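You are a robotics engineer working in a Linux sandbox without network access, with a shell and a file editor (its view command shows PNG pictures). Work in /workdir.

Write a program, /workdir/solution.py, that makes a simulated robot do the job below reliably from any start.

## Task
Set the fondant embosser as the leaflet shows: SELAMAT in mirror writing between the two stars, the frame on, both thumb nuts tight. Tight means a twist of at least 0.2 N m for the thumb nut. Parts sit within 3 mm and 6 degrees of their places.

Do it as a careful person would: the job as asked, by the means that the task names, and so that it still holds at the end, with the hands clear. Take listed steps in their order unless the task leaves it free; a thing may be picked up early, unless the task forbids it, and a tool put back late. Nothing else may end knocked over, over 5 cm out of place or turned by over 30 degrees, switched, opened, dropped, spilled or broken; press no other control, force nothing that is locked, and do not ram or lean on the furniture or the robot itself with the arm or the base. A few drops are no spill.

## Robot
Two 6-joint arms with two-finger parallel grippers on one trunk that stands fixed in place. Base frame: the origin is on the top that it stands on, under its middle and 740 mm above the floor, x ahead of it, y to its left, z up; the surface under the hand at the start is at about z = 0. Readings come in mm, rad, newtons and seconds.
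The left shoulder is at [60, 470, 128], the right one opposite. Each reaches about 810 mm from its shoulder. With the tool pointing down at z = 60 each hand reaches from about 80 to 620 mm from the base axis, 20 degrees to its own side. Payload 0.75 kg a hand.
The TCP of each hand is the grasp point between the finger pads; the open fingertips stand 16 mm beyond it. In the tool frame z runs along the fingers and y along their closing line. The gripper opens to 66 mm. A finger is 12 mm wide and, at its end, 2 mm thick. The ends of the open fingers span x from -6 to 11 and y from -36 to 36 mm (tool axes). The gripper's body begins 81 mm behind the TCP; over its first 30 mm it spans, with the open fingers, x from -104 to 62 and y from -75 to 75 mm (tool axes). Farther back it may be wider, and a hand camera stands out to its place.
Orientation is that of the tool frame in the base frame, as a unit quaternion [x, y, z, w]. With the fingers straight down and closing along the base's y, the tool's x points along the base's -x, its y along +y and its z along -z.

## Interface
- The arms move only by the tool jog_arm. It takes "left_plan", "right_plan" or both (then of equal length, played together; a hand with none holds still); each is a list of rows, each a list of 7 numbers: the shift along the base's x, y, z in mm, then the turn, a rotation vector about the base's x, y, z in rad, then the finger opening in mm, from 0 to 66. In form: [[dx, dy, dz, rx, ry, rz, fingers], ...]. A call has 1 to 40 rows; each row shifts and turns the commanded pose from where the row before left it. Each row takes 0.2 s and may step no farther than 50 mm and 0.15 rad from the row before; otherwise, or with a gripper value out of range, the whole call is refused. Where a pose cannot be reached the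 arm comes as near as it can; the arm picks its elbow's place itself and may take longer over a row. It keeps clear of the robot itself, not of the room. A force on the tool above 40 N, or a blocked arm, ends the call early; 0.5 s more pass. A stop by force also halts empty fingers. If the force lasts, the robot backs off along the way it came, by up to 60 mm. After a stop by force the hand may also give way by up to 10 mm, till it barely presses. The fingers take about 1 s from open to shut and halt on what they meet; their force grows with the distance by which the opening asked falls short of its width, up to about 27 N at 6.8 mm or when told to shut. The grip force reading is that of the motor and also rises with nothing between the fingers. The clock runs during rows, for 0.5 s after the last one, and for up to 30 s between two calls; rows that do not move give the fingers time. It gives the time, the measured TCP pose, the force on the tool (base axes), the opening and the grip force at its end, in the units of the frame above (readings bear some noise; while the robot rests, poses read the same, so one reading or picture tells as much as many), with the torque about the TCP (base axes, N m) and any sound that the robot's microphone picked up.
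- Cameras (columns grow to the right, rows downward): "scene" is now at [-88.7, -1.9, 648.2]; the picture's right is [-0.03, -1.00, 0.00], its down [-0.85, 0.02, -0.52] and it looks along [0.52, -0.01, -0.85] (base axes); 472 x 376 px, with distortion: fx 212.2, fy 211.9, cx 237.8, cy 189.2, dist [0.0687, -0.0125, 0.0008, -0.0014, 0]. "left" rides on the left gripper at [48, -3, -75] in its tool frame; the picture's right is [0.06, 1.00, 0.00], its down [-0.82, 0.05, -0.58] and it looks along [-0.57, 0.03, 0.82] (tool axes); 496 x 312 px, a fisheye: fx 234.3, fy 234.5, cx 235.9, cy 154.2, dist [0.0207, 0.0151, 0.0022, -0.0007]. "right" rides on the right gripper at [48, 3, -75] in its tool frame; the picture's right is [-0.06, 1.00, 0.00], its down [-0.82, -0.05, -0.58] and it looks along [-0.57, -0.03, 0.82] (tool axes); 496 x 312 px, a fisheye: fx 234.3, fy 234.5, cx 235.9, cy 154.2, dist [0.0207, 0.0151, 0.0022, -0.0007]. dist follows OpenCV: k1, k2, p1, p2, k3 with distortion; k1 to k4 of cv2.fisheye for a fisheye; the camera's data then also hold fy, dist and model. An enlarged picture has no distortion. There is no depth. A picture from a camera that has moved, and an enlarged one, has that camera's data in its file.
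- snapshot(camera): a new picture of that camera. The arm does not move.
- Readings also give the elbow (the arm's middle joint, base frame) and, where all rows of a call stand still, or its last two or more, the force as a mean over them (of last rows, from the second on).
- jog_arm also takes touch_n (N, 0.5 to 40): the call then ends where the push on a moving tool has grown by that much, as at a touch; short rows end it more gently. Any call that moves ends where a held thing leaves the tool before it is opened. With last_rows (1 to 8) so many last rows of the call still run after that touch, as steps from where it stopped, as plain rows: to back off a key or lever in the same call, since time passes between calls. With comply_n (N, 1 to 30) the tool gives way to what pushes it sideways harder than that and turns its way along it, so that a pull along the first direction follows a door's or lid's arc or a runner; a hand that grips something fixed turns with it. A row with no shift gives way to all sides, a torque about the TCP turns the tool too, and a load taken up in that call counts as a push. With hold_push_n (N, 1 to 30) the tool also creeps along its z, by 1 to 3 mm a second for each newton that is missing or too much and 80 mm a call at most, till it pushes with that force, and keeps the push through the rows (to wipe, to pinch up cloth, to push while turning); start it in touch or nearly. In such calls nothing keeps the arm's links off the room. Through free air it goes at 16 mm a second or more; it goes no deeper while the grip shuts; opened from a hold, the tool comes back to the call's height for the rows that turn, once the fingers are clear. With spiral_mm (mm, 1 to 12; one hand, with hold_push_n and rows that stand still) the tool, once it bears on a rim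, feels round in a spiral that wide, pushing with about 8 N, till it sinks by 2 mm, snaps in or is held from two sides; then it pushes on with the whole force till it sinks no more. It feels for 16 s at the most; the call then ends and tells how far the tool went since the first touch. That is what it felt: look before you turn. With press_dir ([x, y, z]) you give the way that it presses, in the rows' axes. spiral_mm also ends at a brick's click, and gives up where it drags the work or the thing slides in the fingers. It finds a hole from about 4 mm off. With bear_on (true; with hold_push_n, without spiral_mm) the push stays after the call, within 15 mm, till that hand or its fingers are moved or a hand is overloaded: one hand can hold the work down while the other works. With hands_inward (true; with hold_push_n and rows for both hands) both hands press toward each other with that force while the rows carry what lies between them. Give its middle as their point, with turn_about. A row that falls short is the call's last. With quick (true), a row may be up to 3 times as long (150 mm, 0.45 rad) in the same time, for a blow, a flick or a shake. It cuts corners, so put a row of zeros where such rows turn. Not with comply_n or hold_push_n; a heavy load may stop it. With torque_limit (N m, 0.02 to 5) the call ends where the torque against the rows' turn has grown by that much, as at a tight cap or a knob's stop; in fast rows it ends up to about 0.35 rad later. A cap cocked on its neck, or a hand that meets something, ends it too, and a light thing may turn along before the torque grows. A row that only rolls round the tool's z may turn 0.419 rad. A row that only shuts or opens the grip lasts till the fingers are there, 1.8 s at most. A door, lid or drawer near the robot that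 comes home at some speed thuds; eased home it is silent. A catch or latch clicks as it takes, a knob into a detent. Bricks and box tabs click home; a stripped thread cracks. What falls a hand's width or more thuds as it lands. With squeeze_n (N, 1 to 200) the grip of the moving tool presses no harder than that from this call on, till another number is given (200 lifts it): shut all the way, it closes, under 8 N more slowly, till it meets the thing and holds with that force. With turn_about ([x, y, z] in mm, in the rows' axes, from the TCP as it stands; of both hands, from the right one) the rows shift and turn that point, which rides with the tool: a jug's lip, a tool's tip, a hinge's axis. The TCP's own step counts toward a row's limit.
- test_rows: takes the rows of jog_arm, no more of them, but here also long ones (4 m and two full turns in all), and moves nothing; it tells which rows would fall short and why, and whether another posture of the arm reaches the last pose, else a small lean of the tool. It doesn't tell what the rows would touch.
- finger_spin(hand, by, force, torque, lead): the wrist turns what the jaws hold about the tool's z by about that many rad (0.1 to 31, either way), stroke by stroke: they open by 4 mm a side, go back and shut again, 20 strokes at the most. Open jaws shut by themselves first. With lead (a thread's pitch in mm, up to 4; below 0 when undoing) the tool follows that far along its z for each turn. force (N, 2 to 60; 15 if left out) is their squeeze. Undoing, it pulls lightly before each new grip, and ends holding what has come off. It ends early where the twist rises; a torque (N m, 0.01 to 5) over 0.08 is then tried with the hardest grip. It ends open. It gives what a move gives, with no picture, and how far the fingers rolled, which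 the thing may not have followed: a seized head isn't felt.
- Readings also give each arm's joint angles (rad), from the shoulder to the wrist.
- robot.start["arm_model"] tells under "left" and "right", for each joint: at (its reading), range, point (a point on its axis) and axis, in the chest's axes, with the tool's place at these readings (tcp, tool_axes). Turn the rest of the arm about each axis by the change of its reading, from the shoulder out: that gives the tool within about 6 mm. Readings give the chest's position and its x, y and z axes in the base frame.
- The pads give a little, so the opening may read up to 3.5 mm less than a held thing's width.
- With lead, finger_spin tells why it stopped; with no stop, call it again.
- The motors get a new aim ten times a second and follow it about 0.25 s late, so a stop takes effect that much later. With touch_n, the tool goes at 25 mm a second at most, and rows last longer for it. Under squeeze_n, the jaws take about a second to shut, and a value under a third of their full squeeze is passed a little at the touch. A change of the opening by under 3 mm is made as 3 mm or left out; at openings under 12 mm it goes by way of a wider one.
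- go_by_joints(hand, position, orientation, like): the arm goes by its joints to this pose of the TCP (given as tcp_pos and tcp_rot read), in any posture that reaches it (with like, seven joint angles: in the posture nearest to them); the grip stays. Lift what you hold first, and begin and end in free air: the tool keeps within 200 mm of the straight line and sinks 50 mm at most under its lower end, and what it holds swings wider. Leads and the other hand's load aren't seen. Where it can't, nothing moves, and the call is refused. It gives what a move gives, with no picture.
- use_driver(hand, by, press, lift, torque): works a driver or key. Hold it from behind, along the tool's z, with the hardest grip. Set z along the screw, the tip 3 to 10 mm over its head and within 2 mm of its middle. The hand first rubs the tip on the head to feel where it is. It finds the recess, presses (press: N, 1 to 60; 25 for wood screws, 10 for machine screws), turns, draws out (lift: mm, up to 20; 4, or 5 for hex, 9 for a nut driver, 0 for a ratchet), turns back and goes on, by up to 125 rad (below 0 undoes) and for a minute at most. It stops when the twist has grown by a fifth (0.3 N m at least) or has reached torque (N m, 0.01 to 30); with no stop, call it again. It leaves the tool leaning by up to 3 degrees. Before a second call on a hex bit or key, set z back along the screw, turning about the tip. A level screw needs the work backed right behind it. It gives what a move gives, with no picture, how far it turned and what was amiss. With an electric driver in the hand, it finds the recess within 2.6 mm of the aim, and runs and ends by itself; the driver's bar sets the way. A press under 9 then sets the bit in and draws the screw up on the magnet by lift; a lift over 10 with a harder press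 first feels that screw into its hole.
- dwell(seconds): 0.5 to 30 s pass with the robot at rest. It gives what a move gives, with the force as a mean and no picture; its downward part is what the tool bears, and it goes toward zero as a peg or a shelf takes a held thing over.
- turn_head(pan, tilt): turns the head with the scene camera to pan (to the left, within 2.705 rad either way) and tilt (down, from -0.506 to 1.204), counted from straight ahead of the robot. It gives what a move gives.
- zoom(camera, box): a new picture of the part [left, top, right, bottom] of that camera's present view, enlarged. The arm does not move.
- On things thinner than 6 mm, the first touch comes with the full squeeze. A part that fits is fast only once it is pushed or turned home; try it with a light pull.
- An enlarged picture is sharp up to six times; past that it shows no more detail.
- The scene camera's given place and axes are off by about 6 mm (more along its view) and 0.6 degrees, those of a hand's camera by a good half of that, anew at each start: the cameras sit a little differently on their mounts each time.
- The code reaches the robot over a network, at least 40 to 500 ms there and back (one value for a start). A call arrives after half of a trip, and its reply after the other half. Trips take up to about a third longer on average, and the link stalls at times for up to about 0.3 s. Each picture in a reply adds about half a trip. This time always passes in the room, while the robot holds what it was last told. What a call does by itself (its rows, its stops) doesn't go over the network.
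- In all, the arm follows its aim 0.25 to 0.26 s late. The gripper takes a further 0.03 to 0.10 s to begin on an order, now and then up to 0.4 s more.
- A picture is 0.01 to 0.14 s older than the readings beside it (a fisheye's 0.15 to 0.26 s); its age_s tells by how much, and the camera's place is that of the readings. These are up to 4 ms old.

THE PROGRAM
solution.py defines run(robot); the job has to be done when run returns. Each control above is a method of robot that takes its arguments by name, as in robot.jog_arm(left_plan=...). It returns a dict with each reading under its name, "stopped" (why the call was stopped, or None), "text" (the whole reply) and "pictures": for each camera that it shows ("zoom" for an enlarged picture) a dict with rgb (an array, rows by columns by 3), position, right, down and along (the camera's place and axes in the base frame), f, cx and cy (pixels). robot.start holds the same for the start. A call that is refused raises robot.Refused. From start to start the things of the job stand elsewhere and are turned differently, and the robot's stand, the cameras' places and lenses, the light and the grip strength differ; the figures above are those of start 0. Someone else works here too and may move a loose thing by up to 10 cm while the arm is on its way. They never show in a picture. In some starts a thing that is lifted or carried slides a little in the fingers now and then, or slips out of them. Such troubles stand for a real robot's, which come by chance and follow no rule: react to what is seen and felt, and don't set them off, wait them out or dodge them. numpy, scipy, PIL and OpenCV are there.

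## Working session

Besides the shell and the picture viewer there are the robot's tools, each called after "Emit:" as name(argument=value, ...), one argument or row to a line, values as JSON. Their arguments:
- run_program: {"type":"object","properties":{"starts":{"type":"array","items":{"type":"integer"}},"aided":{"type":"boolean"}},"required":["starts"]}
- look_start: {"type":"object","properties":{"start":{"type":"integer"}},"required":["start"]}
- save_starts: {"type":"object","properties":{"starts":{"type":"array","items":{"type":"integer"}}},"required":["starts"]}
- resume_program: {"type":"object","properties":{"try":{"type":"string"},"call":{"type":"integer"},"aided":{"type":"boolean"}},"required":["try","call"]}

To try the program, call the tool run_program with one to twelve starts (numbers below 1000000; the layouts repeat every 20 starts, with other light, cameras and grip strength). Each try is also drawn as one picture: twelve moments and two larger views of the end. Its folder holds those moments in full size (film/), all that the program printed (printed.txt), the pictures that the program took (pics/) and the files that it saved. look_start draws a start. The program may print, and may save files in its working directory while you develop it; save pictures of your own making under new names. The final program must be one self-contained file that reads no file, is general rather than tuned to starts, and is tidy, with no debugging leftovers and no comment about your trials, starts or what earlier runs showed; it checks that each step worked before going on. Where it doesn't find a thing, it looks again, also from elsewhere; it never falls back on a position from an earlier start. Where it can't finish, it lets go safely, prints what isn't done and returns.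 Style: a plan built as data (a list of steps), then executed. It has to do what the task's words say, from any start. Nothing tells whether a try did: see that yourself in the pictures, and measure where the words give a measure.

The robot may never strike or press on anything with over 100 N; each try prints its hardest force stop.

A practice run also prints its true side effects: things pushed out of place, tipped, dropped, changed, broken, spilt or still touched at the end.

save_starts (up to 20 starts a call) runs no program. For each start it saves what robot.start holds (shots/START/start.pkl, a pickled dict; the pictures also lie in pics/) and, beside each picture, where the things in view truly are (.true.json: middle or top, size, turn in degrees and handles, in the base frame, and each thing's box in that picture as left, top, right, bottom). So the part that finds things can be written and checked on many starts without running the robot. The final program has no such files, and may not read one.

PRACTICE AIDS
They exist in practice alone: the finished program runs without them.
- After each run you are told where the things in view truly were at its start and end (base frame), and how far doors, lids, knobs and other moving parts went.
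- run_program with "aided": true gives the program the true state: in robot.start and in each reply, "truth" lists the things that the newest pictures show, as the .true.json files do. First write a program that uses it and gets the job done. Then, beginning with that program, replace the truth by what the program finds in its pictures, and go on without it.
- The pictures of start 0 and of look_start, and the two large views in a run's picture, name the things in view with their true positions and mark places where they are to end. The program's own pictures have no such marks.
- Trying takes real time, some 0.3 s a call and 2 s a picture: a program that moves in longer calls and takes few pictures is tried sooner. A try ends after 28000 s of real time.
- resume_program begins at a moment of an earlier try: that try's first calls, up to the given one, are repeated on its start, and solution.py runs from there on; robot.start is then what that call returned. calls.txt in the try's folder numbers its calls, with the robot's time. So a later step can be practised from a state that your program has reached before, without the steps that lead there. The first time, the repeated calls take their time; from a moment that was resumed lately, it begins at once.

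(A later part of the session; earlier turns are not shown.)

View /workdir/runs/003_start0/film.png

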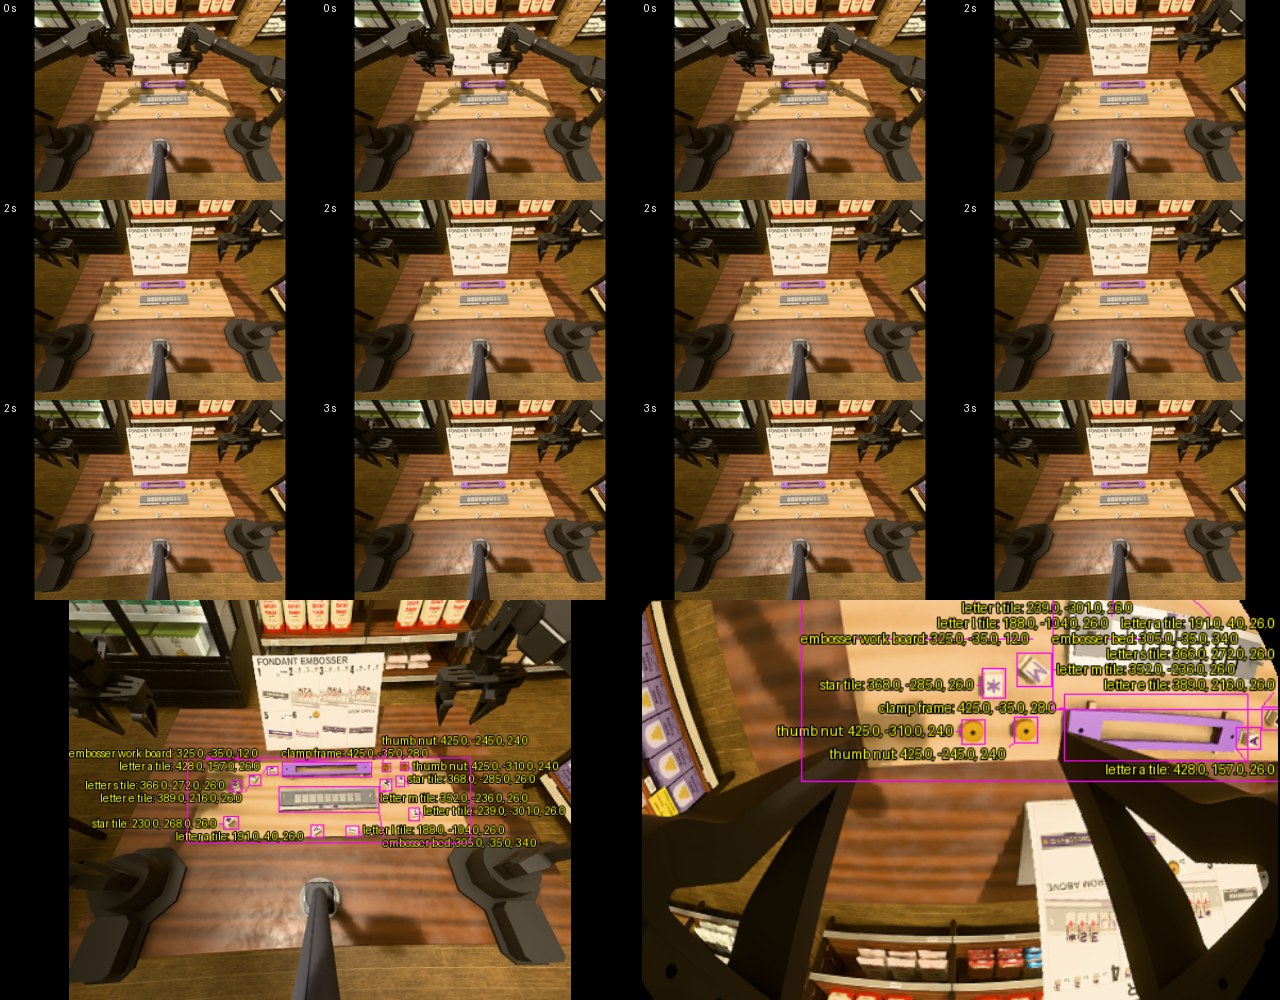

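```bash
cd /workdir; mkdir -p tmp; cat > mont.py <<'EOF'
import sys,cv2,numpy as np
def mont(files,out,cols=2,scale=1.0,label=True):
    ims=[cv2.imread(f) if isinstance(f,str) else f for f in files]
    ims=[cv2.resize(i,None,fx=scale,fy=scale,interpolation=cv2.INTER_CUBIC if scale>1 else cv2.INTER_AREA) for i in ims]
    h=max(i.shape[0] for i in ims);w=max(i.shape[1] for i in ims)
    rows=(len(ims)+cols-1)//cols
    M=np.zeros((rows*h,cols*w,3),np.uint8)
    for k,i in enumerate(ims):
        r,c=divmod(k,cols); M[r*h:r*h+i.shape[0],c*w:c*w+i.shape[1]]=i
        if label and isinstance(files[k],str): cv2.putText(M,files[k].split('/')[-1][:-4],(c*w+2,r*h+12),cv2.FONT_HERSHEY_SIMPLEX,0.45,(0,255,0),1)
    cv2.imwrite(out,M)
if __name__=='__main__':
    mont(sys.argv[4:],sys.argv[1],int(sys.argv[2]),float(sys.argv[3]))
EOF
python3 mont.py tmp/a.png 2 1.6 runs/003_start0/pics/00{4,5,6,7}_zoom.png; python3 mont.py tmp/b.png 2 1.6 runs/003_start0/pics/0{08,09,10,11}_zoom.png
```

```text
(no output)
```

View /workdir/tmp/a.png

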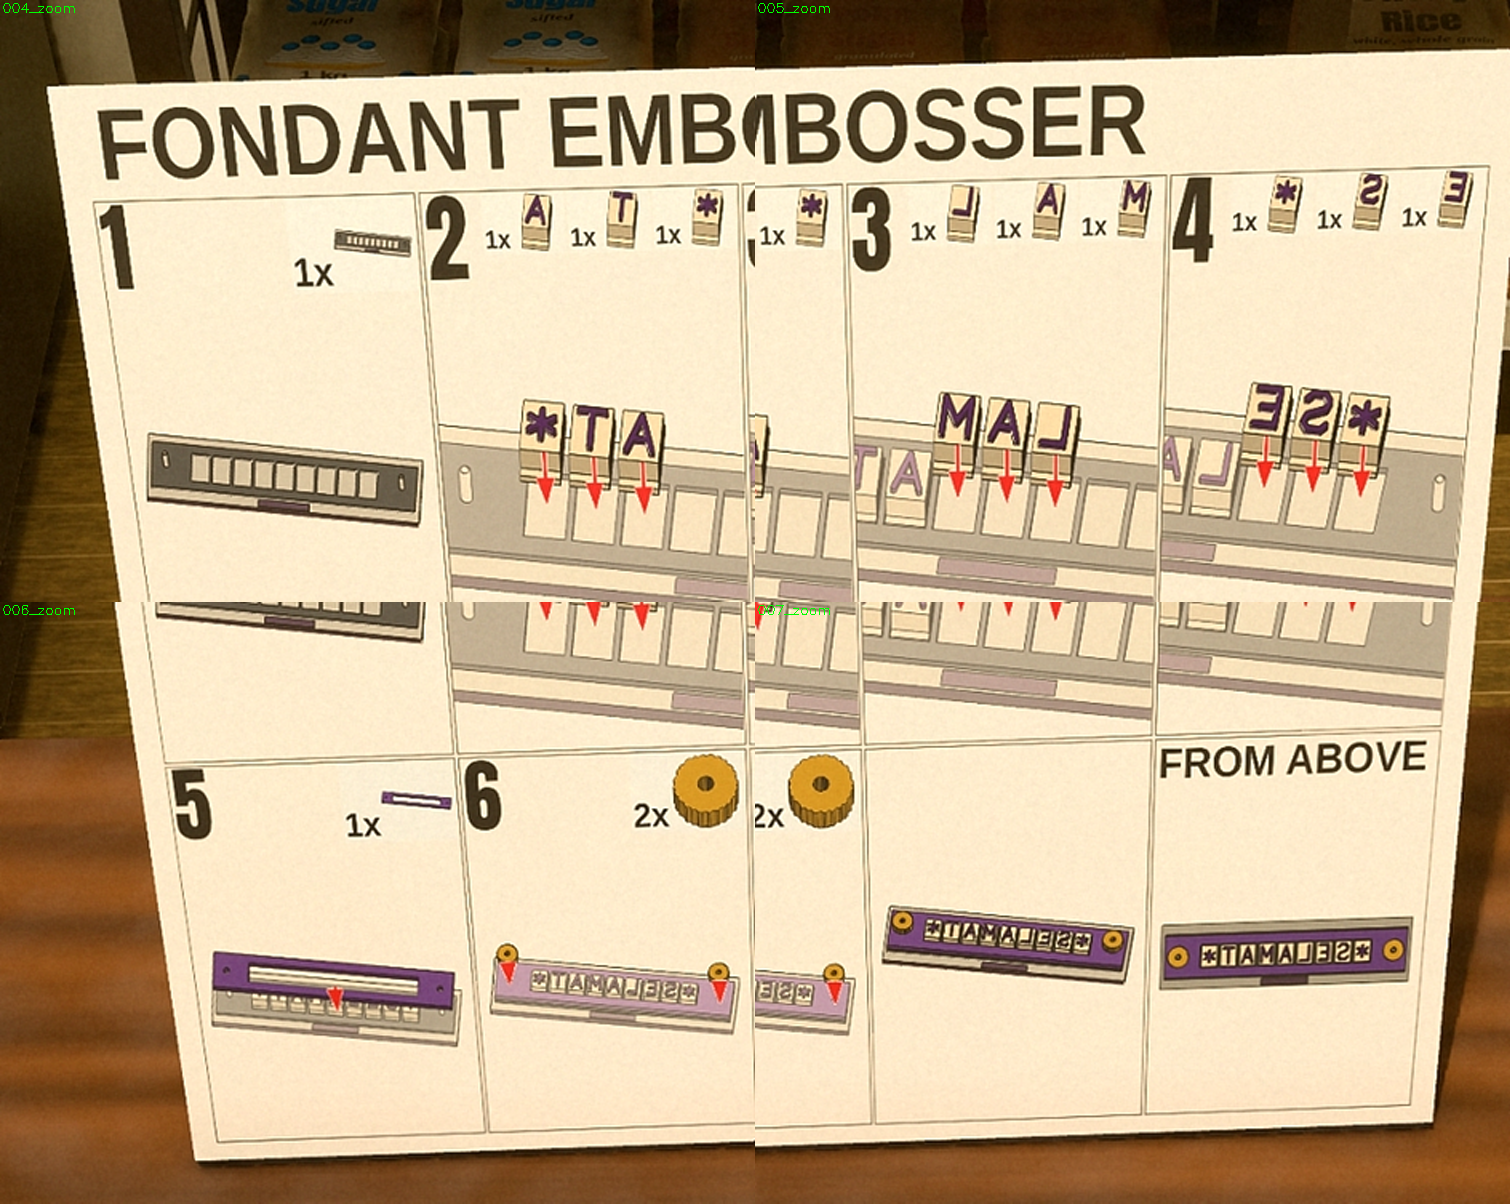

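View /workdir/tmp/b.png

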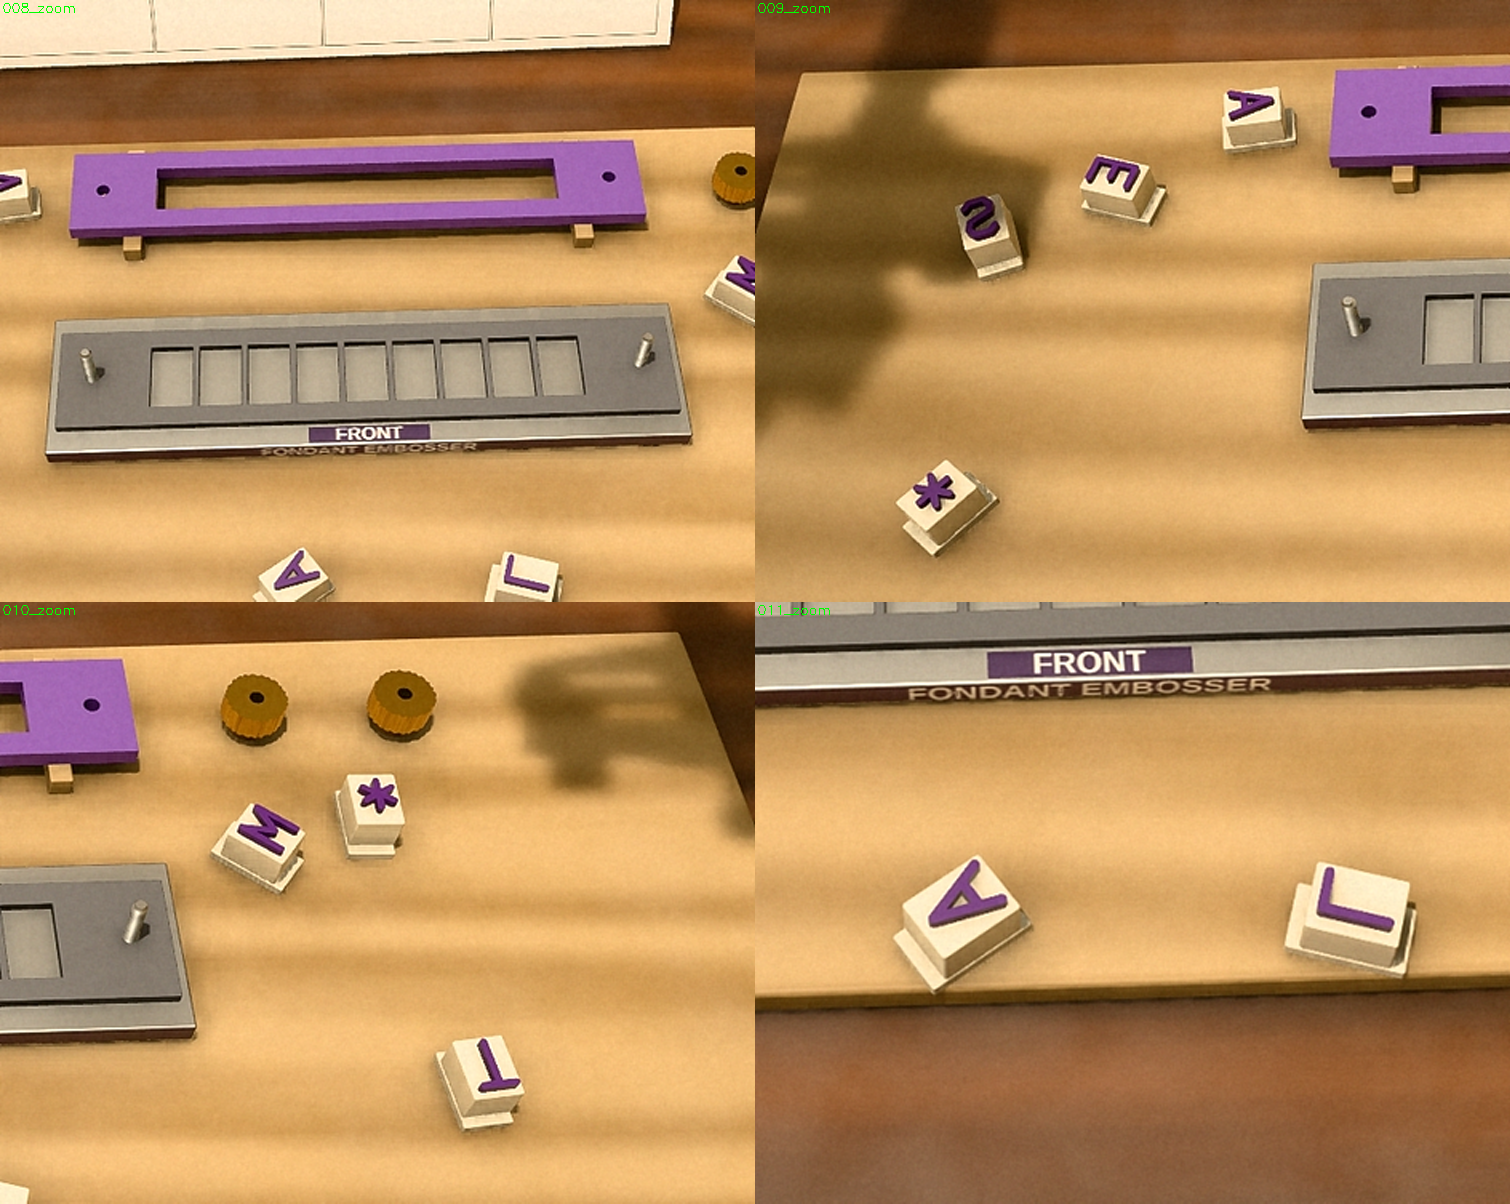

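```bash
cd /workdir; python3 -c "
import json,pickle
for s in range(20):
    t=json.load(open(f'shots/{s}/pics/000_scene.true.json'))['things']
    for x in t:
        if 'tile' in x['name'] and (x['centre'][2]!=26 or x['tilt']!=0): print(s,x)
        if 'nut' in x['name'] and (x['centre'][2]!=24 or x['tilt']!=0): print(s,x)
"
cat > solution.py <<'EOF'
import numpy as np
def box_at(p,P,half):
    d=np.array(P,float)-p['position']
    z=d@p['along']; x=d@p['right']/z; y=d@p['down']/z
    r2=x*x+y*y; k=p['dist']; s=1+k[0]*r2+k[1]*r2*r2
    u=p['f']*x*s+p['cx']; v=p['fy']*y*s+p['cy']
    return [u-half*472/376,v-half,u+half*472/376,v+half]
def run(robot):
    s=robot.start
    r=robot.jog_arm(left_plan=[[0,40,10,0,0,0,66]]*5, right_plan=[[0,-40,15,0,0,0,66]]*5)
    p=s['pictures']['scene']
    print(s['truth'])
    things=s['truth']['things'] if isinstance(s['truth'],dict) else s['truth']
    for t in things:
        if 'tile' in t['name'] and t['centre'][2]<25:
            r=robot.zoom(camera='scene',box=[int(x) for x in box_at(p,t['centre'],20)])
EOF
```

```text
3 {'name': 'letter t tile', 'centre': [162.0, -291.0, 20.0], 'size': [20.0, 34.0, 24.0], 'yaw': -117.0, 'tilt': 33, 'foot_top_z': [-1.0, 41.0], 'box': [290, 192, 300, 201]}
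3 {'name': 'letter s tile', 'centre': [501.0, 231.0, 10.0], 'size': [20.0, 34.0, 24.0], 'yaw': -5.0, 'tilt': 90, 'foot_top_z': [0.0, 20.0], 'box': [163, 148, 172, 156]}
5 {'name': 'letter a tile', 'centre': [158.0, 130.0, 19.0], 'size': [20.0, 34.0, 24.0], 'yaw': 77.0, 'tilt': 27, 'foot_top_z': [-1.0, 39.0], 'box': [183, 207, 190, 217]}
6 {'name': 'letter t tile', 'centre': [143.0, -322.0, 10.0], 'size': [20.0, 34.0, 24.0], 'yaw': -145.0, 'tilt': 90, 'foot_top_z': [0.0, 20.0], 'box': [316, 239, 328, 250]}
6 {'name': 'letter a tile', 'centre': [145.0, 161.0, 10.0], 'size': [20.0, 34.0, 24.0], 'yaw': 52.0, 'tilt': 90, 'foot_top_z': [0.0, 20.0], 'box': [188, 243, 198, 253]}
7 {'name': 'star tile', 'centre': [145.0, 148.0, 10.0], 'size': [20.0, 34.0, 24.0], 'yaw': 156.0, 'tilt': 90, 'foot_top_z': [0.0, 20.0], 'box': [174, 245, 187, 257]}
7 {'name': 'letter t tile', 'centre': [157.0, -271.0, 19.0], 'size': [20.0, 34.0, 24.0], 'yaw': 81.0, 'tilt': 29, 'foot_top_z': [0.0, 38.0], 'box': [318, 232, 327, 245]}
7 {'name': 'letter l tile', 'centre': [141.0, 28.0, 10.0], 'size': [20.0, 34.0, 24.0], 'yaw': -39.0, 'tilt': 90, 'foot_top_z': [0.0, 20.0], 'box': [217, 244, 228, 256]}
8 {'name': 'letter t tile', 'centre': [161.0, -298.0, 19.0], 'size': [20.0, 34.0, 24.0], 'yaw': 90.0, 'tilt': 34, 'foot_top_z': [-1.0, 39.0], 'box': [294, 221, 302, 231]}
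10 {'name': 'letter t tile', 'centre': [159.0, -325.0, 10.0], 'size': [20.0, 34.0, 24.0], 'yaw': 17.0, 'tilt': 90, 'foot_top_z': [0.0, 20.0], 'box': [315, 208, 327, 216]}
14 {'name': 'star tile', 'centre': [159.0, 84.0, 19.0], 'size': [20.0, 34.0, 24.0], 'yaw': -130.0, 'tilt': 29, 'foot_top_z': [-1.0, 39.0], 'box': [201, 203, 212, 214]}
15 {'name': 'letter a tile', 'centre': [160.0, 211.0, 19.0], 'size': [20.0, 34.0, 24.0], 'yaw': 89.0, 'tilt': 33, 'foot_top_z': [-1.0, 39.0], 'box': [166, 218, 174, 228]}
17 {'name': 'letter e tile', 'centre': [506.0, 298.0, 10.0], 'size': [20.0, 34.0, 24.0], 'yaw': 135.0, 'tilt': 90, 'foot_top_z': [0.0, 20.0], 'box': [175, 180, 183, 187]}
18 {'name': 'letter l tile', 'centre': [156.0, -134.0, 18.0], 'size': [20.0, 34.0, 24.0], 'yaw': -101.0, 'tilt': 28, 'foot_top_z': [0.0, 37.0], 'box': [271, 223, 279, 235]}
```

Emit:
run_program(
  starts=[3,5,6,7,8,10,14,15,17,18],
  aided=true,
)

```text
start 3: the program ran to its end; ended at 3 s after 3 calls; force stops 0; side effects: none; picture: runs/004_start3/film.png
truly, at the start (base frame, mm): star tile middle [230.0, 279.0, 26.0], turned -94.0 degrees; letter t tile middle [162.0, -291.0, 20.0], turned -117.0 degrees; letter a tile middle [372.0, -38.0, 26.0], turned 179.0 degrees; letter m tile middle [312.0, -243.0, 26.0], turned 110.0 degrees; letter a tile middle [182.0, 22.0, 26.0], turned -135.0 degrees; letter l tile middle [273.0, -362.0, 26.0], turned -111.0 degrees; letter e tile middle [347.0, 187.0, 26.0], turned -77.0 degrees; letter s tile middle [501.0, 231.0, 10.0], turned -5.0 degrees; star tile middle [353.0, -339.0, 26.0], turned -31.0 degrees; clamp frame middle [425.0, -35.0, 28.0], turned -90.0 degrees; thumb nut middle [435.0, -223.0, 24.0], turned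 -10.0 degrees; thumb nut middle [425.0, -310.0, 24.0], turned 180.0 degrees; embosser bed middle [305.0, -35.0, 34.0], turned -90.0 degrees; embosser work board middle [325.0, -35.0, 12.0], turned -90.0 degrees; fondant embosser leaflet middle [626.0, -64.0, 133.0], turned -80.0 degrees
truly, at the end (base frame, mm): star tile middle [230.0, 279.0, 26.0], turned -94.0 degrees; letter t tile middle [162.0, -291.0, 20.0], turned -117.0 degrees; letter a tile middle [372.0, -38.0, 26.0], turned 179.0 degrees; letter m tile middle [312.0, -243.0, 26.0], turned 110.0 degrees; letter a tile middle [182.0, 22.0, 26.0], turned -135.0 degrees; letter l tile middle [273.0, -362.0, 26.0], turned -111.0 degrees; letter e tile middle [347.0, 187.0, 26.0], turned -77.0 degrees; letter s tile middle [501.0, 231.0, 10.0], turned -5.0 degrees; star tile middle [353.0, -339.0, 26.0], turned -31.0 degrees; clamp frame middle [425.0, -35.0, 28.0], turned -90.0 degrees; thumb nut middle [435.0, -223.0, 24.0], turned -10.0 degrees; thumb nut middle [425.0, -310.0, 24.0], turned 180.0 degrees; embosser bed middle [305.0, -35.0, 34.0], turned -90.0 degrees; embosser work board middle [325.0, -35.0, 12.0], turned -90.0 degrees
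[{'name': 'star tile', 'centre': [230.0, 279.0, 26.0], 'size': [20.0, 34.0, 24.0], 'yaw': -94.0, 'tilt': 0, 'foot_top_z': [14.0, 39.0]}, {'name': 'letter t tile', 'centre': [162.0, -291.0, 20.0], 'size': [20.0, 34.0, 24.0], 'yaw': -117.0, 'tilt': 33, 'foot_top_z': [-1.0, 41.0]}, {'name': 'letter a tile', 'centre': [372.0, -38.0, 26.0], 'size': [20.0, 34.0, 24.0], 'yaw': 179.0, 'tilt': 0, 'foot_top_z': [14.0, 39.0]}, {'name': 'letter m tile', 'centre': [312.0, -243.0, 26.0], 'size': [20.0, 34.0, 24.0], 'yaw': 110.0, 'tilt': 0, 'foot_top_z': [14.0, 39.0]}, {'name': 'letter a tile', 'centre': [182.0, 22.0, 26.0], 'size': [20.0, 34.0, 24.0], 'yaw': -135.0, 'tilt': 0, 'foot_top_z': [14.0, 39.0]}, {'name': 'letter l tile', 'centre': [273.0, -362.0, 26.0], 'size': [20.0, 34.0, 24.0], 'yaw': -111.0, 'tilt': 0, 'foot_top_z': [14.0, 39.0]}, {'name': 'letter e tile', 'centre': [347.0, 187.0, 26.0], 'size': [20.0, 34.0, 24.0], 'yaw': -77.0, 'tilt': 0, 'foot_top_z': [14.0, 39.0]}, {'name': 'letter s tile', 'centre': [501.0, 231.0, 10.0], 'size': [20.0, 34.0, 24.0], 'yaw': -5.0, 'tilt': 90, 'foot_top_z': [0.0, 20.0]}, {'name': 'star tile', 'centre': [353.0, -339.0, 26.0], 'size': [20.0, 34.0, 24.0], 'yaw': -31.0, 'tilt': 0, 'foot_top_z': [14.0, 39.0]}, {'name': 'clamp frame', 'centre': [425.0, -35.0, 28.0], 'size': [310.0, 52.0, 8.0], 'yaw': -90.0, 'tilt': 0, 'foot_top_z': [24.0, 32.0]}, {'name': 'thumb nut', 'centre': [435.0, -223.0, 24.0], 'size': [27.0, 27.0, 20.0], 'yaw': -10.0, 'tilt': 0, 'foot_top_z': [14.0, 34.0]}, {'name': 'thumb nut', 'centre': [425.0, -310.0, 24.0], 'size': [27.0, 27.0, 20.0], 'yaw': 180.0, 'tilt': 0, 'foot_top_z': [14.0, 34.0]}, {'name': 'embosser bed', 'centre': [305.0, -35.0, 34.0], 'size': [320.0, 80.0, 41.0], 'yaw': -90.0, 'tilt': 0, 'foot_top_z': [14.0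, 55.0]}, {'name': 'embosser work board', 'centre': [325.0, -35.0, 12.0], 'size': [840.0, 300.0, 24.0], 'yaw': -90.0, 'tilt': 0, 'foot_top_z': [0.0, 24.0]}, {'name': 'fondant embosser leaflet', 'centre': [626.0, -64.0, 133.0], 'size': [420.0, 193.0, 265.0], 'yaw': -80.0, 'tilt': 0, 'foot_top_z': [0.0, 265.0]}]

start 5: the program ran to its end; ended at 2 s after 2 calls; force stops 0; side effects: none; picture: runs/004_start5/film.png
truly, at the start (base frame, mm): star tile middle [242.0, 301.0, 26.0], turned 173.0 degrees; letter t tile middle [186.0, -279.0, 26.0], turned -146.0 degrees; letter a tile middle [371.0, 36.0, 26.0], turned -173.0 degrees; letter m tile middle [315.0, -249.0, 26.0], turned 8.0 degrees; letter a tile middle [158.0, 130.0, 19.0], turned 77.0 degrees; letter l tile middle [212.0, -383.0, 26.0], turned 150.0 degrees; letter e tile middle [289.0, 265.0, 26.0], turned 93.0 degrees; letter s tile middle [322.0, 217.0, 26.0], turned 56.0 degrees; star tile middle [288.0, -390.0, 26.0], turned -28.0 degrees; clamp frame middle [425.0, -35.0, 28.0], turned -90.0 degrees; thumb nut middle [425.0, -245.0, 24.0], turned 180.0 degrees; thumb nut middle [425.0, -310.0, 24.0], turned 180.0 degrees; embosser bed middle [305.0, -35.0, 34.0], turned -90.0 degrees; embosser work board middle [325.0, -35.0, 12.0], turned -90.0 degrees; fondant embosser leaflet middle [612.0, -69.0, 133.0], turned -95.0 degrees
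truly, at the end (base frame, mm): star tile middle [242.0, 301.0, 26.0], turned 173.0 degrees; letter t tile middle [186.0, -279.0, 26.0], turned -146.0 degrees; letter a tile middle [371.0, 36.0, 26.0], turned -173.0 degrees; letter m tile middle [315.0, -249.0, 26.0], turned 8.0 degrees; letter a tile middle [158.0, 130.0, 19.0], turned 77.0 degrees; letter l tile middle [212.0, -383.0, 26.0], turned 150.0 degrees; letter e tile middle [289.0, 265.0, 26.0], turned 93.0 degrees; letter s tile middle [322.0, 217.0, 26.0], turned 56.0 degrees; star tile middle [288.0, -390.0, 26.0], turned -28.0 degrees; clamp frame middle [425.0, -35.0, 28.0], turned -90.0 degrees; thumb nut middle [425.0, -245.0, 24.0], turned 180.0 degrees; thumb nut middle [425.0, -310.0, 24.0], turned 180.0 degrees; embosser bed middle [305.0, -35.0, 34.0], turned -90.0 degrees; embosser work board middle [325.0, -35.0, 12.0], turned -90.0 degrees; fondant embosser leaflet middle [612.0, -69.0, 133.0], turned -95.0 degrees
[{'name': 'star tile', 'centre': [242.0, 301.0, 26.0], 'size': [20.0, 34.0, 24.0], 'yaw': 173.0, 'tilt': 0, 'foot_top_z': [14.0, 39.0]}, {'name': 'letter t tile', 'centre': [186.0, -279.0, 26.0], 'size': [20.0, 34.0, 24.0], 'yaw': -146.0, 'tilt': 0, 'foot_top_z': [14.0, 39.0]}, {'name': 'letter a tile', 'centre': [371.0, 36.0, 26.0], 'size': [20.0, 34.0, 24.0], 'yaw': -173.0, 'tilt': 0, 'foot_top_z': [14.0, 39.0]}, {'name': 'letter m tile', 'centre': [315.0, -249.0, 26.0], 'size': [20.0, 34.0, 24.0], 'yaw': 8.0, 'tilt': 0, 'foot_top_z': [14.0, 39.0]}, {'name': 'letter a tile', 'centre': [158.0, 130.0, 19.0], 'size': [20.0, 34.0, 24.0], 'yaw': 77.0, 'tilt': 27, 'foot_top_z': [-1.0, 39.0]}, {'name': 'letter l tile', 'centre': [212.0, -383.0, 26.0], 'size': [20.0, 34.0, 24.0], 'yaw':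 150.0, 'tilt': 0, 'foot_top_z': [14.0, 39.0]}, {'name': 'letter e tile', 'centre': [289.0, 265.0, 26.0], 'size': [20.0, 34.0, 24.0], 'yaw': 93.0, 'tilt': 0, 'foot_top_z': [14.0, 39.0]}, {'name': 'letter s tile', 'centre': [322.0, 217.0, 26.0], 'size': [20.0, 34.0, 24.0], 'yaw': 56.0, 'tilt': 0, 'foot_top_z': [14.0, 39.0]}, {'name': 'star tile', 'centre': [288.0, -390.0, 26.0], 'size': [20.0, 34.0, 24.0], 'yaw': -28.0, 'tilt': 0, 'foot_top_z': [14.0, 39.0]}, {'name': 'clamp frame', 'centre': [425.0, -35.0, 28.0], 'size': [310.0, 52.0, 8.0], 'yaw': -90.0, 'tilt': 0, 'foot_top_z': [24.0, 32.0]}, {'name': 'thumb nut', 'centre': [425.0, -245.0, 24.0], 'size': [27.0, 27.0, 20.0], 'yaw': 180.0, 'tilt': 0, 'foot_top_z': [14.0, 34.0]}, {'name': 'thumb nut', 'centre': [425.0, -310.0, 24.0], 'size': [27.0, 27.0, 20.0], 'yaw': 180.0, 'tilt': 0, 'foot_top_z': [14.0, 34.0]}, {'name': 'embosser bed', 'centre': [305.0, -35.0, 34.0], 'size': [320.0, 80.0, 41.0], 'yaw': -90.0, 'tilt': 0, 'foot_top_z': [14.0, 55.0]}, {'name': 'embosser work board', 'centre': [325.0, -35.0, 12.0], 'size': [840.0, 300.0, 24.0], 'yaw': -90.0, 'tilt': 0, 'foot_top_z': [0.0, 24.0]}, {'name': 'fondant embosser leaflet', 'centre': [612.0, -69.0, 133.0], 'size': [420.0, 193.0, 265.0], 'yaw': -95.0, 'tilt': 0, 'foot_top_z': [0.0, 265.0]}]

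start 6: the program ran to its end; ended at 2 s after 3 calls; force stops 0; side effects: none; picture: runs/004_start6/film.png
truly, at the start (base frame, mm): star tile middle [230.0, 154.0, 26.0], turned 67.0 degrees; letter t tile middle [143.0, -322.0, 10.0], turned -145.0 degrees; letter a tile middle [372.0, 154.0, 26.0], turned 105.0 degrees; letter m tile middle [368.0, -247.0, 26.0], turned -173.0 degrees; letter a tile middle [145.0, 161.0, 10.0], turned 52.0 degrees; letter l tile middle [228.0, -359.0, 26.0], turned -70.0 degrees; letter e tile middle [460.0, 203.0, 26.0], turned -29.0 degrees; letter s tile middle [333.0, 302.0, 26.0], turned -75.0 degrees; star tile middle [316.0, -333.0, 26.0], turned -138.0 degrees; clamp frame middle [425.0, -35.0, 28.0], turned -90.0 degrees; thumb nut middle [425.0, -245.0, 24.0], turned 180.0 degrees; thumb nut middle [425.0, -310.0, 24.0], turned 180.0 degrees; embosser bed middle [305.0, -35.0, 34.0], turned -90.0 degrees; embosser work board middle [325.0, -35.0, 12.0], turned -90.0 degrees; fondant embosser leaflet middle [628.0, -102.0, 133.0], turned -86.0 degrees
truly, at the end (base frame, mm): star tile middle [230.0, 154.0, 26.0], turned 67.0 degrees; letter t tile middle [143.0, -322.0, 10.0], turned -145.0 degrees; letter a tile middle [372.0, 154.0, 26.0], turned 105.0 degrees; letter m tile middle [368.0, -247.0, 26.0], turned -173.0 degrees; letter a tile middle [145.0, 161.0, 10.0], turned 52.0 degrees; letter l tile middle [228.0, -359.0, 26.0], turned -70.0 degrees; letter e tile middle [460.0, 203.0, 26.0], turned -29.0 degrees; letter s tile middle [333.0, 302.0, 26.0], turned -75.0 degrees; star tile middle [316.0, -333.0, 26.0], turned -138.0 degrees; clamp frame middle [425.0, -35.0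, 28.0], turned -90.0 degrees; thumb nut middle [425.0, -245.0, 24.0], turned 180.0 degrees; thumb nut middle [425.0, -310.0, 24.0], turned 180.0 degrees; embosser bed middle [305.0, -35.0, 34.0], turned -90.0 degrees; embosser work board middle [325.0, -35.0, 12.0], turned -90.0 degrees; fondant embosser leaflet middle [628.0, -102.0, 133.0], turned -86.0 degrees
[{'name': 'star tile', 'centre': [230.0, 154.0, 26.0], 'size': [20.0, 34.0, 24.0], 'yaw': 67.0, 'tilt': 0, 'foot_top_z': [14.0, 39.0]}, {'name': 'letter t tile', 'centre': [143.0, -322.0, 10.0], 'size': [20.0, 34.0, 24.0], 'yaw': -145.0, 'tilt': 90, 'foot_top_z': [0.0, 20.0]}, {'name': 'letter a tile', 'centre': [372.0, 154.0, 26.0], 'size': [20.0, 34.0, 24.0], 'yaw': 105.0, 'tilt': 0, 'foot_top_z': [14.0, 39.0]}, {'name': 'letter m tile', 'centre': [368.0, -247.0, 26.0], 'size': [20.0, 34.0, 24.0], 'yaw': -173.0, 'tilt': 0, 'foot_top_z': [14.0, 39.0]}, {'name': 'letter a tile', 'centre': [145.0, 161.0, 10.0], 'size': [20.0, 34.0, 24.0], 'yaw': 52.0, 'tilt': 90, 'foot_top_z': [0.0, 20.0]}, {'name': 'letter l tile', 'centre': [228.0, -359.0, 26.0], 'size': [20.0, 34.0, 24.0], 'yaw': -70.0, 'tilt': 0, 'foot_top_z': [14.0, 39.0]}, {'name': 'letter e tile', 'centre': [460.0, 203.0, 26.0], 'size': [20.0, 34.0, 24.0], 'yaw': -29.0, 'tilt': 0, 'foot_top_z': [14.0, 39.0]}, {'name': 'letter s tile', 'centre': [333.0, 302.0, 26.0], 'size': [20.0, 34.0, 24.0], 'yaw': -75.0, 'tilt': 0, 'foot_top_z': [14.0, 39.0]}, {'name': 'star tile', 'centre': [316.0, -333.0, 26.0], 'size': [20.0, 34.0, 24.0], 'yaw': -138.0, 'tilt': 0, 'foot_top_z': [14.0, 39.0]}, {'name': 'clamp frame', 'centre': [425.0, -35.0, 28.0], 'size': [310.0, 52.0, 8.0], 'yaw': -90.0, 'tilt': 0, 'foot_top_z': [24.0, 32.0]}, {'name': 'thumb nut', 'centre': [425.0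, -245.0, 24.0], 'size': [27.0, 27.0, 20.0], 'yaw': 180.0, 'tilt': 0, 'foot_top_z': [14.0, 34.0]}, {'name': 'thumb nut', 'centre': [425.0, -310.0, 24.0], 'size': [27.0, 27.0, 20.0], 'yaw': 180.0, 'tilt': 0, 'foot_top_z': [14.0, 34.0]}, {'name': 'embosser bed', 'centre': [305.0, -35.0, 34.0], 'size': [320.0, 80.0, 41.0], 'yaw': -90.0, 'tilt': 0, 'foot_top_z': [14.0, 55.0]}, {'name': 'embosser work board', 'centre': [325.0, -35.0, 12.0], 'size': [840.0, 300.0, 24.0], 'yaw': -90.0, 'tilt': 0, 'foot_top_z': [0.0, 24.0]}, {'name': 'fondant embosser leaflet', 'centre': [628.0, -102.0, 133.0], 'size': [420.0, 193.0, 265.0], 'yaw': -86.0, 'tilt': 0, 'foot_top_z': [0.0, 265.0]}]

start 7: the program ran to its end; ended at 2 s after 4 calls; force stops 0; side effects: none; picture: runs/004_start7/film.png
truly, at the start (base frame, mm): star tile middle [145.0, 148.0, 10.0], turned 156.0 degrees; letter t tile middle [157.0, -271.0, 19.0], turned 81.0 degrees; letter a tile middle [388.0, 153.0, 26.0], turned -28.0 degrees; letter m tile middle [316.0, -240.0, 26.0], turned 81.0 degrees; letter a tile middle [201.0, -61.0, 26.0], turned -125.0 degrees; letter l tile middle [141.0, 28.0, 10.0], turned -39.0 degrees; letter e tile middle [289.0, 271.0, 26.0], turned -170.0 degrees; letter s tile middle [451.0, 257.0, 26.0], turned 154.0 degrees; star tile middle [301.0, -340.0, 26.0], turned 90.0 degrees; clamp frame middle [425.0, -35.0, 28.0], turned -90.0 degrees; thumb nut middle [425.0, -245.0, 24.0], turned 180.0 degrees; thumb nut middle [431.0, -317.0, 24.0], turned 104.0 degrees; embosser bed middle [305.0, -35.0, 34.0], turned -90.0 degrees; embosser work board middle [325.0, -35.0, 12.0], turned -90.0 degrees; fondant embosser leaflet middle [596.0, 8.0, 133.0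], turned -90.0 degrees
truly, at the end (base frame, mm): star tile middle [145.0, 148.0, 10.0], turned 156.0 degrees; letter t tile middle [157.0, -271.0, 19.0], turned 81.0 degrees; letter a tile middle [388.0, 153.0, 26.0], turned -28.0 degrees; letter m tile middle [316.0, -240.0, 26.0], turned 81.0 degrees; letter a tile middle [201.0, -61.0, 26.0], turned -125.0 degrees; letter l tile middle [141.0, 28.0, 10.0], turned -39.0 degrees; letter e tile middle [289.0, 271.0, 26.0], turned -170.0 degrees; letter s tile middle [451.0, 257.0, 26.0], turned 154.0 degrees; star tile middle [301.0, -340.0, 26.0], turned 90.0 degrees; clamp frame middle [425.0, -35.0, 28.0], turned -90.0 degrees; thumb nut middle [425.0, -245.0, 24.0], turned 180.0 degrees; thumb nut middle [431.0, -317.0, 24.0], turned 104.0 degrees; embosser bed middle [305.0, -35.0, 34.0], turned -90.0 degrees; embosser work board middle [325.0, -35.0, 12.0], turned -90.0 degrees; fondant embosser leaflet middle [596.0, 8.0, 133.0], turned -90.0 degrees
[{'name': 'star tile', 'centre': [145.0, 148.0, 10.0], 'size': [20.0, 34.0, 24.0], 'yaw': 156.0, 'tilt': 90, 'foot_top_z': [0.0, 20.0]}, {'name': 'letter t tile', 'centre': [157.0, -271.0, 19.0], 'size': [20.0, 34.0, 24.0], 'yaw': 81.0, 'tilt': 29, 'foot_top_z': [0.0, 38.0]}, {'name': 'letter a tile', 'centre': [388.0, 153.0, 26.0], 'size': [20.0, 34.0, 24.0], 'yaw': -28.0, 'tilt': 0, 'foot_top_z': [14.0, 39.0]}, {'name': 'letter m tile', 'centre': [316.0, -240.0, 26.0], 'size': [20.0, 34.0, 24.0], 'yaw': 81.0, 'tilt': 0, 'foot_top_z': [14.0, 39.0]}, {'name': 'letter a tile', 'centre': [201.0, -61.0, 26.0], 'size': [20.0, 34.0, 24.0], 'yaw': -125.0, 'tilt': 0, 'foot_top_z': [14.0, 39.0]}, {'name': 'letter l tile', 'centre': [141.0, 28.0, 10.0], 'size': [20.0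, 34.0, 24.0], 'yaw': -39.0, 'tilt': 90, 'foot_top_z': [0.0, 20.0]}, {'name': 'letter e tile', 'centre': [289.0, 271.0, 26.0], 'size': [20.0, 34.0, 24.0], 'yaw': -170.0, 'tilt': 0, 'foot_top_z': [14.0, 39.0]}, {'name': 'letter s tile', 'centre': [451.0, 257.0, 26.0], 'size': [20.0, 34.0, 24.0], 'yaw': 154.0, 'tilt': 0, 'foot_top_z': [14.0, 39.0]}, {'name': 'star tile', 'centre': [301.0, -340.0, 26.0], 'size': [20.0, 34.0, 24.0], 'yaw': 90.0, 'tilt': 0, 'foot_top_z': [14.0, 39.0]}, {'name': 'clamp frame', 'centre': [425.0, -35.0, 28.0], 'size': [310.0, 52.0, 8.0], 'yaw': -90.0, 'tilt': 0, 'foot_top_z': [24.0, 32.0]}, {'name': 'thumb nut', 'centre': [425.0, -245.0, 24.0], 'size': [27.0, 27.0, 20.0], 'yaw': 180.0, 'tilt': 0, 'foot_top_z': [14.0, 34.0]}, {'name': 'thumb nut', 'centre': [431.0, -317.0, 24.0], 'size': [27.0, 27.0, 20.0], 'yaw': 104.0, 'tilt': 0, 'foot_top_z': [14.0, 34.0]}, {'name': 'embosser bed', 'centre': [305.0, -35.0, 34.0], 'size': [320.0, 80.0, 41.0], 'yaw': -90.0, 'tilt': 0, 'foot_top_z': [14.0, 55.0]}, {'name': 'embosser work board', 'centre': [325.0, -35.0, 12.0], 'size': [840.0, 300.0, 24.0], 'yaw': -90.0, 'tilt': 0, 'foot_top_z': [0.0, 24.0]}, {'name': 'fondant embosser leaflet', 'centre': [596.0, 8.0, 133.0], 'size': [420.0, 193.0, 265.0], 'yaw': -90.0, 'tilt': 0, 'foot_top_z': [0.0, 265.0]}]

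start 8: the program ran to its end; ended at 2 s after 2 calls; force stops 0; side effects: none; picture: runs/004_start8/film.png
truly, at the start (base frame, mm): star tile middle [225.0, 286.0, 26.0], turned -123.0 degrees; letter t tile middle [161.0, -298.0, 19.0], turned 90.0 degrees; letter a tile middle [345.0, 175.0, 26.0], turned -87.0 degrees; letter m tile middle [372.0, -252.0, 26.0], turned 82.0 degrees; letter a tile middle [182.0, 141.0, 26.0], turned 179.0 degrees; letter l tile middle [236.0, -38.0, 26.0], turned -175.0 degrees; letter e tile middle [466.0, 226.0, 26.0], turned -90.0 degrees; letter s tile middle [324.0, 232.0, 26.0], turned -97.0 degrees; star tile middle [377.0, -402.0, 26.0], turned 15.0 degrees; clamp frame middle [425.0, -35.0, 28.0], turned -90.0 degrees; thumb nut middle [425.0, -245.0, 24.0], turned -180.0 degrees; thumb nut middle [425.0, -310.0, 24.0], turned -180.0 degrees; embosser bed middle [305.0, -35.0, 34.0], turned -90.0 degrees; embosser work board middle [325.0, -35.0, 12.0], turned -90.0 degrees; fondant embosser leaflet middle [622.0, -103.0, 133.0], turned -94.0 degrees
truly, at the end (base frame, mm): star tile middle [225.0, 286.0, 26.0], turned -123.0 degrees; letter t tile middle [161.0, -298.0, 19.0], turned 90.0 degrees; letter a tile middle [345.0, 175.0, 26.0], turned -87.0 degrees; letter m tile middle [372.0, -252.0, 26.0], turned 82.0 degrees; letter a tile middle [182.0, 141.0, 26.0], turned 179.0 degrees; letter l tile middle [236.0, -38.0, 26.0], turned -175.0 degrees; letter e tile middle [466.0, 226.0, 26.0], turned -90.0 degrees; letter s tile middle [324.0, 232.0, 26.0], turned -97.0 degrees; star tile middle [377.0, -402.0, 26.0], turned 15.0 degrees; clamp frame middle [425.0, -35.0,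 28.0], turned -90.0 degrees; thumb nut middle [425.0, -245.0, 24.0], turned -180.0 degrees; thumb nut middle [425.0, -310.0, 24.0], turned -180.0 degrees; embosser bed middle [305.0, -35.0, 34.0], turned -90.0 degrees; embosser work board middle [325.0, -35.0, 12.0], turned -90.0 degrees; fondant embosser leaflet middle [622.0, -103.0, 133.0], turned -94.0 degrees
[{'name': 'star tile', 'centre': [225.0, 286.0, 26.0], 'size': [20.0, 34.0, 24.0], 'yaw': -123.0, 'tilt': 0, 'foot_top_z': [14.0, 39.0]}, {'name': 'letter t tile', 'centre': [161.0, -298.0, 19.0], 'size': [20.0, 34.0, 24.0], 'yaw': 90.0, 'tilt': 34, 'foot_top_z': [-1.0, 39.0]}, {'name': 'letter a tile', 'centre': [345.0, 175.0, 26.0], 'size': [20.0, 34.0, 24.0], 'yaw': -87.0, 'tilt': 0, 'foot_top_z': [14.0, 39.0]}, {'name': 'letter m tile', 'centre': [372.0, -252.0, 26.0], 'size': [20.0, 34.0, 24.0], 'yaw': 82.0, 'tilt': 0, 'foot_top_z': [14.0, 39.0]}, {'name': 'letter a tile', 'centre': [182.0, 141.0, 26.0], 'size': [20.0, 34.0, 24.0], 'yaw': 179.0, 'tilt': 0, 'foot_top_z': [14.0, 39.0]}, {'name': 'letter l tile', 'centre': [236.0, -38.0, 26.0], 'size': [20.0, 34.0, 24.0], 'yaw': -175.0, 'tilt': 0, 'foot_top_z': [14.0, 39.0]}, {'name': 'letter e tile', 'centre': [466.0, 226.0, 26.0], 'size': [20.0, 34.0, 24.0], 'yaw': -90.0, 'tilt': 0, 'foot_top_z': [14.0, 39.0]}, {'name': 'letter s tile', 'centre': [324.0, 232.0, 26.0], 'size': [20.0, 34.0, 24.0], 'yaw': -97.0, 'tilt': 0, 'foot_top_z': [14.0, 39.0]}, {'name': 'star tile', 'centre': [377.0, -402.0, 26.0], 'size': [20.0, 34.0, 24.0], 'yaw': 15.0, 'tilt': 0, 'foot_top_z': [14.0, 39.0]}, {'name': 'clamp frame', 'centre': [425.0, -35.0, 28.0], 'size': [310.0, 52.0, 8.0], 'yaw': -90.0, 'tilt': 0, 'foot_top_z': [24.0, 32.0]}, {'name': 'thumb nut', 'centre': [425.0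, -245.0, 24.0], 'size': [27.0, 27.0, 20.0], 'yaw': -180.0, 'tilt': 0, 'foot_top_z': [14.0, 34.0]}, {'name': 'thumb nut', 'centre': [425.0, -310.0, 24.0], 'size': [27.0, 27.0, 20.0], 'yaw': -180.0, 'tilt': 0, 'foot_top_z': [14.0, 34.0]}, {'name': 'embosser bed', 'centre': [305.0, -35.0, 34.0], 'size': [320.0, 80.0, 41.0], 'yaw': -90.0, 'tilt': 0, 'foot_top_z': [14.0, 55.0]}, {'name': 'embosser work board', 'centre': [325.0, -35.0, 12.0], 'size': [840.0, 300.0, 24.0], 'yaw': -90.0, 'tilt': 0, 'foot_top_z': [0.0, 24.0]}, {'name': 'fondant embosser leaflet', 'centre': [622.0, -103.0, 133.0], 'size': [420.0, 193.0, 265.0], 'yaw': -94.0, 'tilt': 0, 'foot_top_z': [0.0, 265.0]}]

start 10: the program ran to its end; ended at 2 s after 2 calls; force stops 0; side effects: none; picture: runs/004_start10/film.png
truly, at the start (base frame, mm): star tile middle [214.0, 88.0, 26.0], turned 114.0 degrees; letter t tile middle [159.0, -325.0, 10.0], turned 17.0 degrees; letter a tile middle [376.0, 164.0, 26.0], turned -109.0 degrees; letter m tile middle [345.0, -245.0, 26.0], turned -93.0 degrees; letter a tile middle [185.0, 284.0, 26.0], turned -68.0 degrees; letter l tile middle [205.0, -177.0, 26.0], turned 158.0 degrees; letter e tile middle [416.0, 238.0, 26.0], turned 131.0 degrees; letter s tile middle [352.0, 205.0, 26.0], turned 104.0 degrees; star tile middle [327.0, -407.0, 26.0], turned -157.0 degrees; clamp frame middle [425.0, -35.0, 28.0], turned -90.0 degrees; thumb nut middle [425.0, -245.0, 24.0], turned 180.0 degrees; thumb nut middle [440.0, -296.0, 24.0], turned 134.0 degrees; embosser bed middle [305.0, -35.0, 34.0], turned -90.0 degrees; embosser work board middle [325.0, -35.0, 12.0], turned -90.0 degrees; fondant embosser leaflet middle [613.0, -152.0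, 133.0], turned -83.0 degrees
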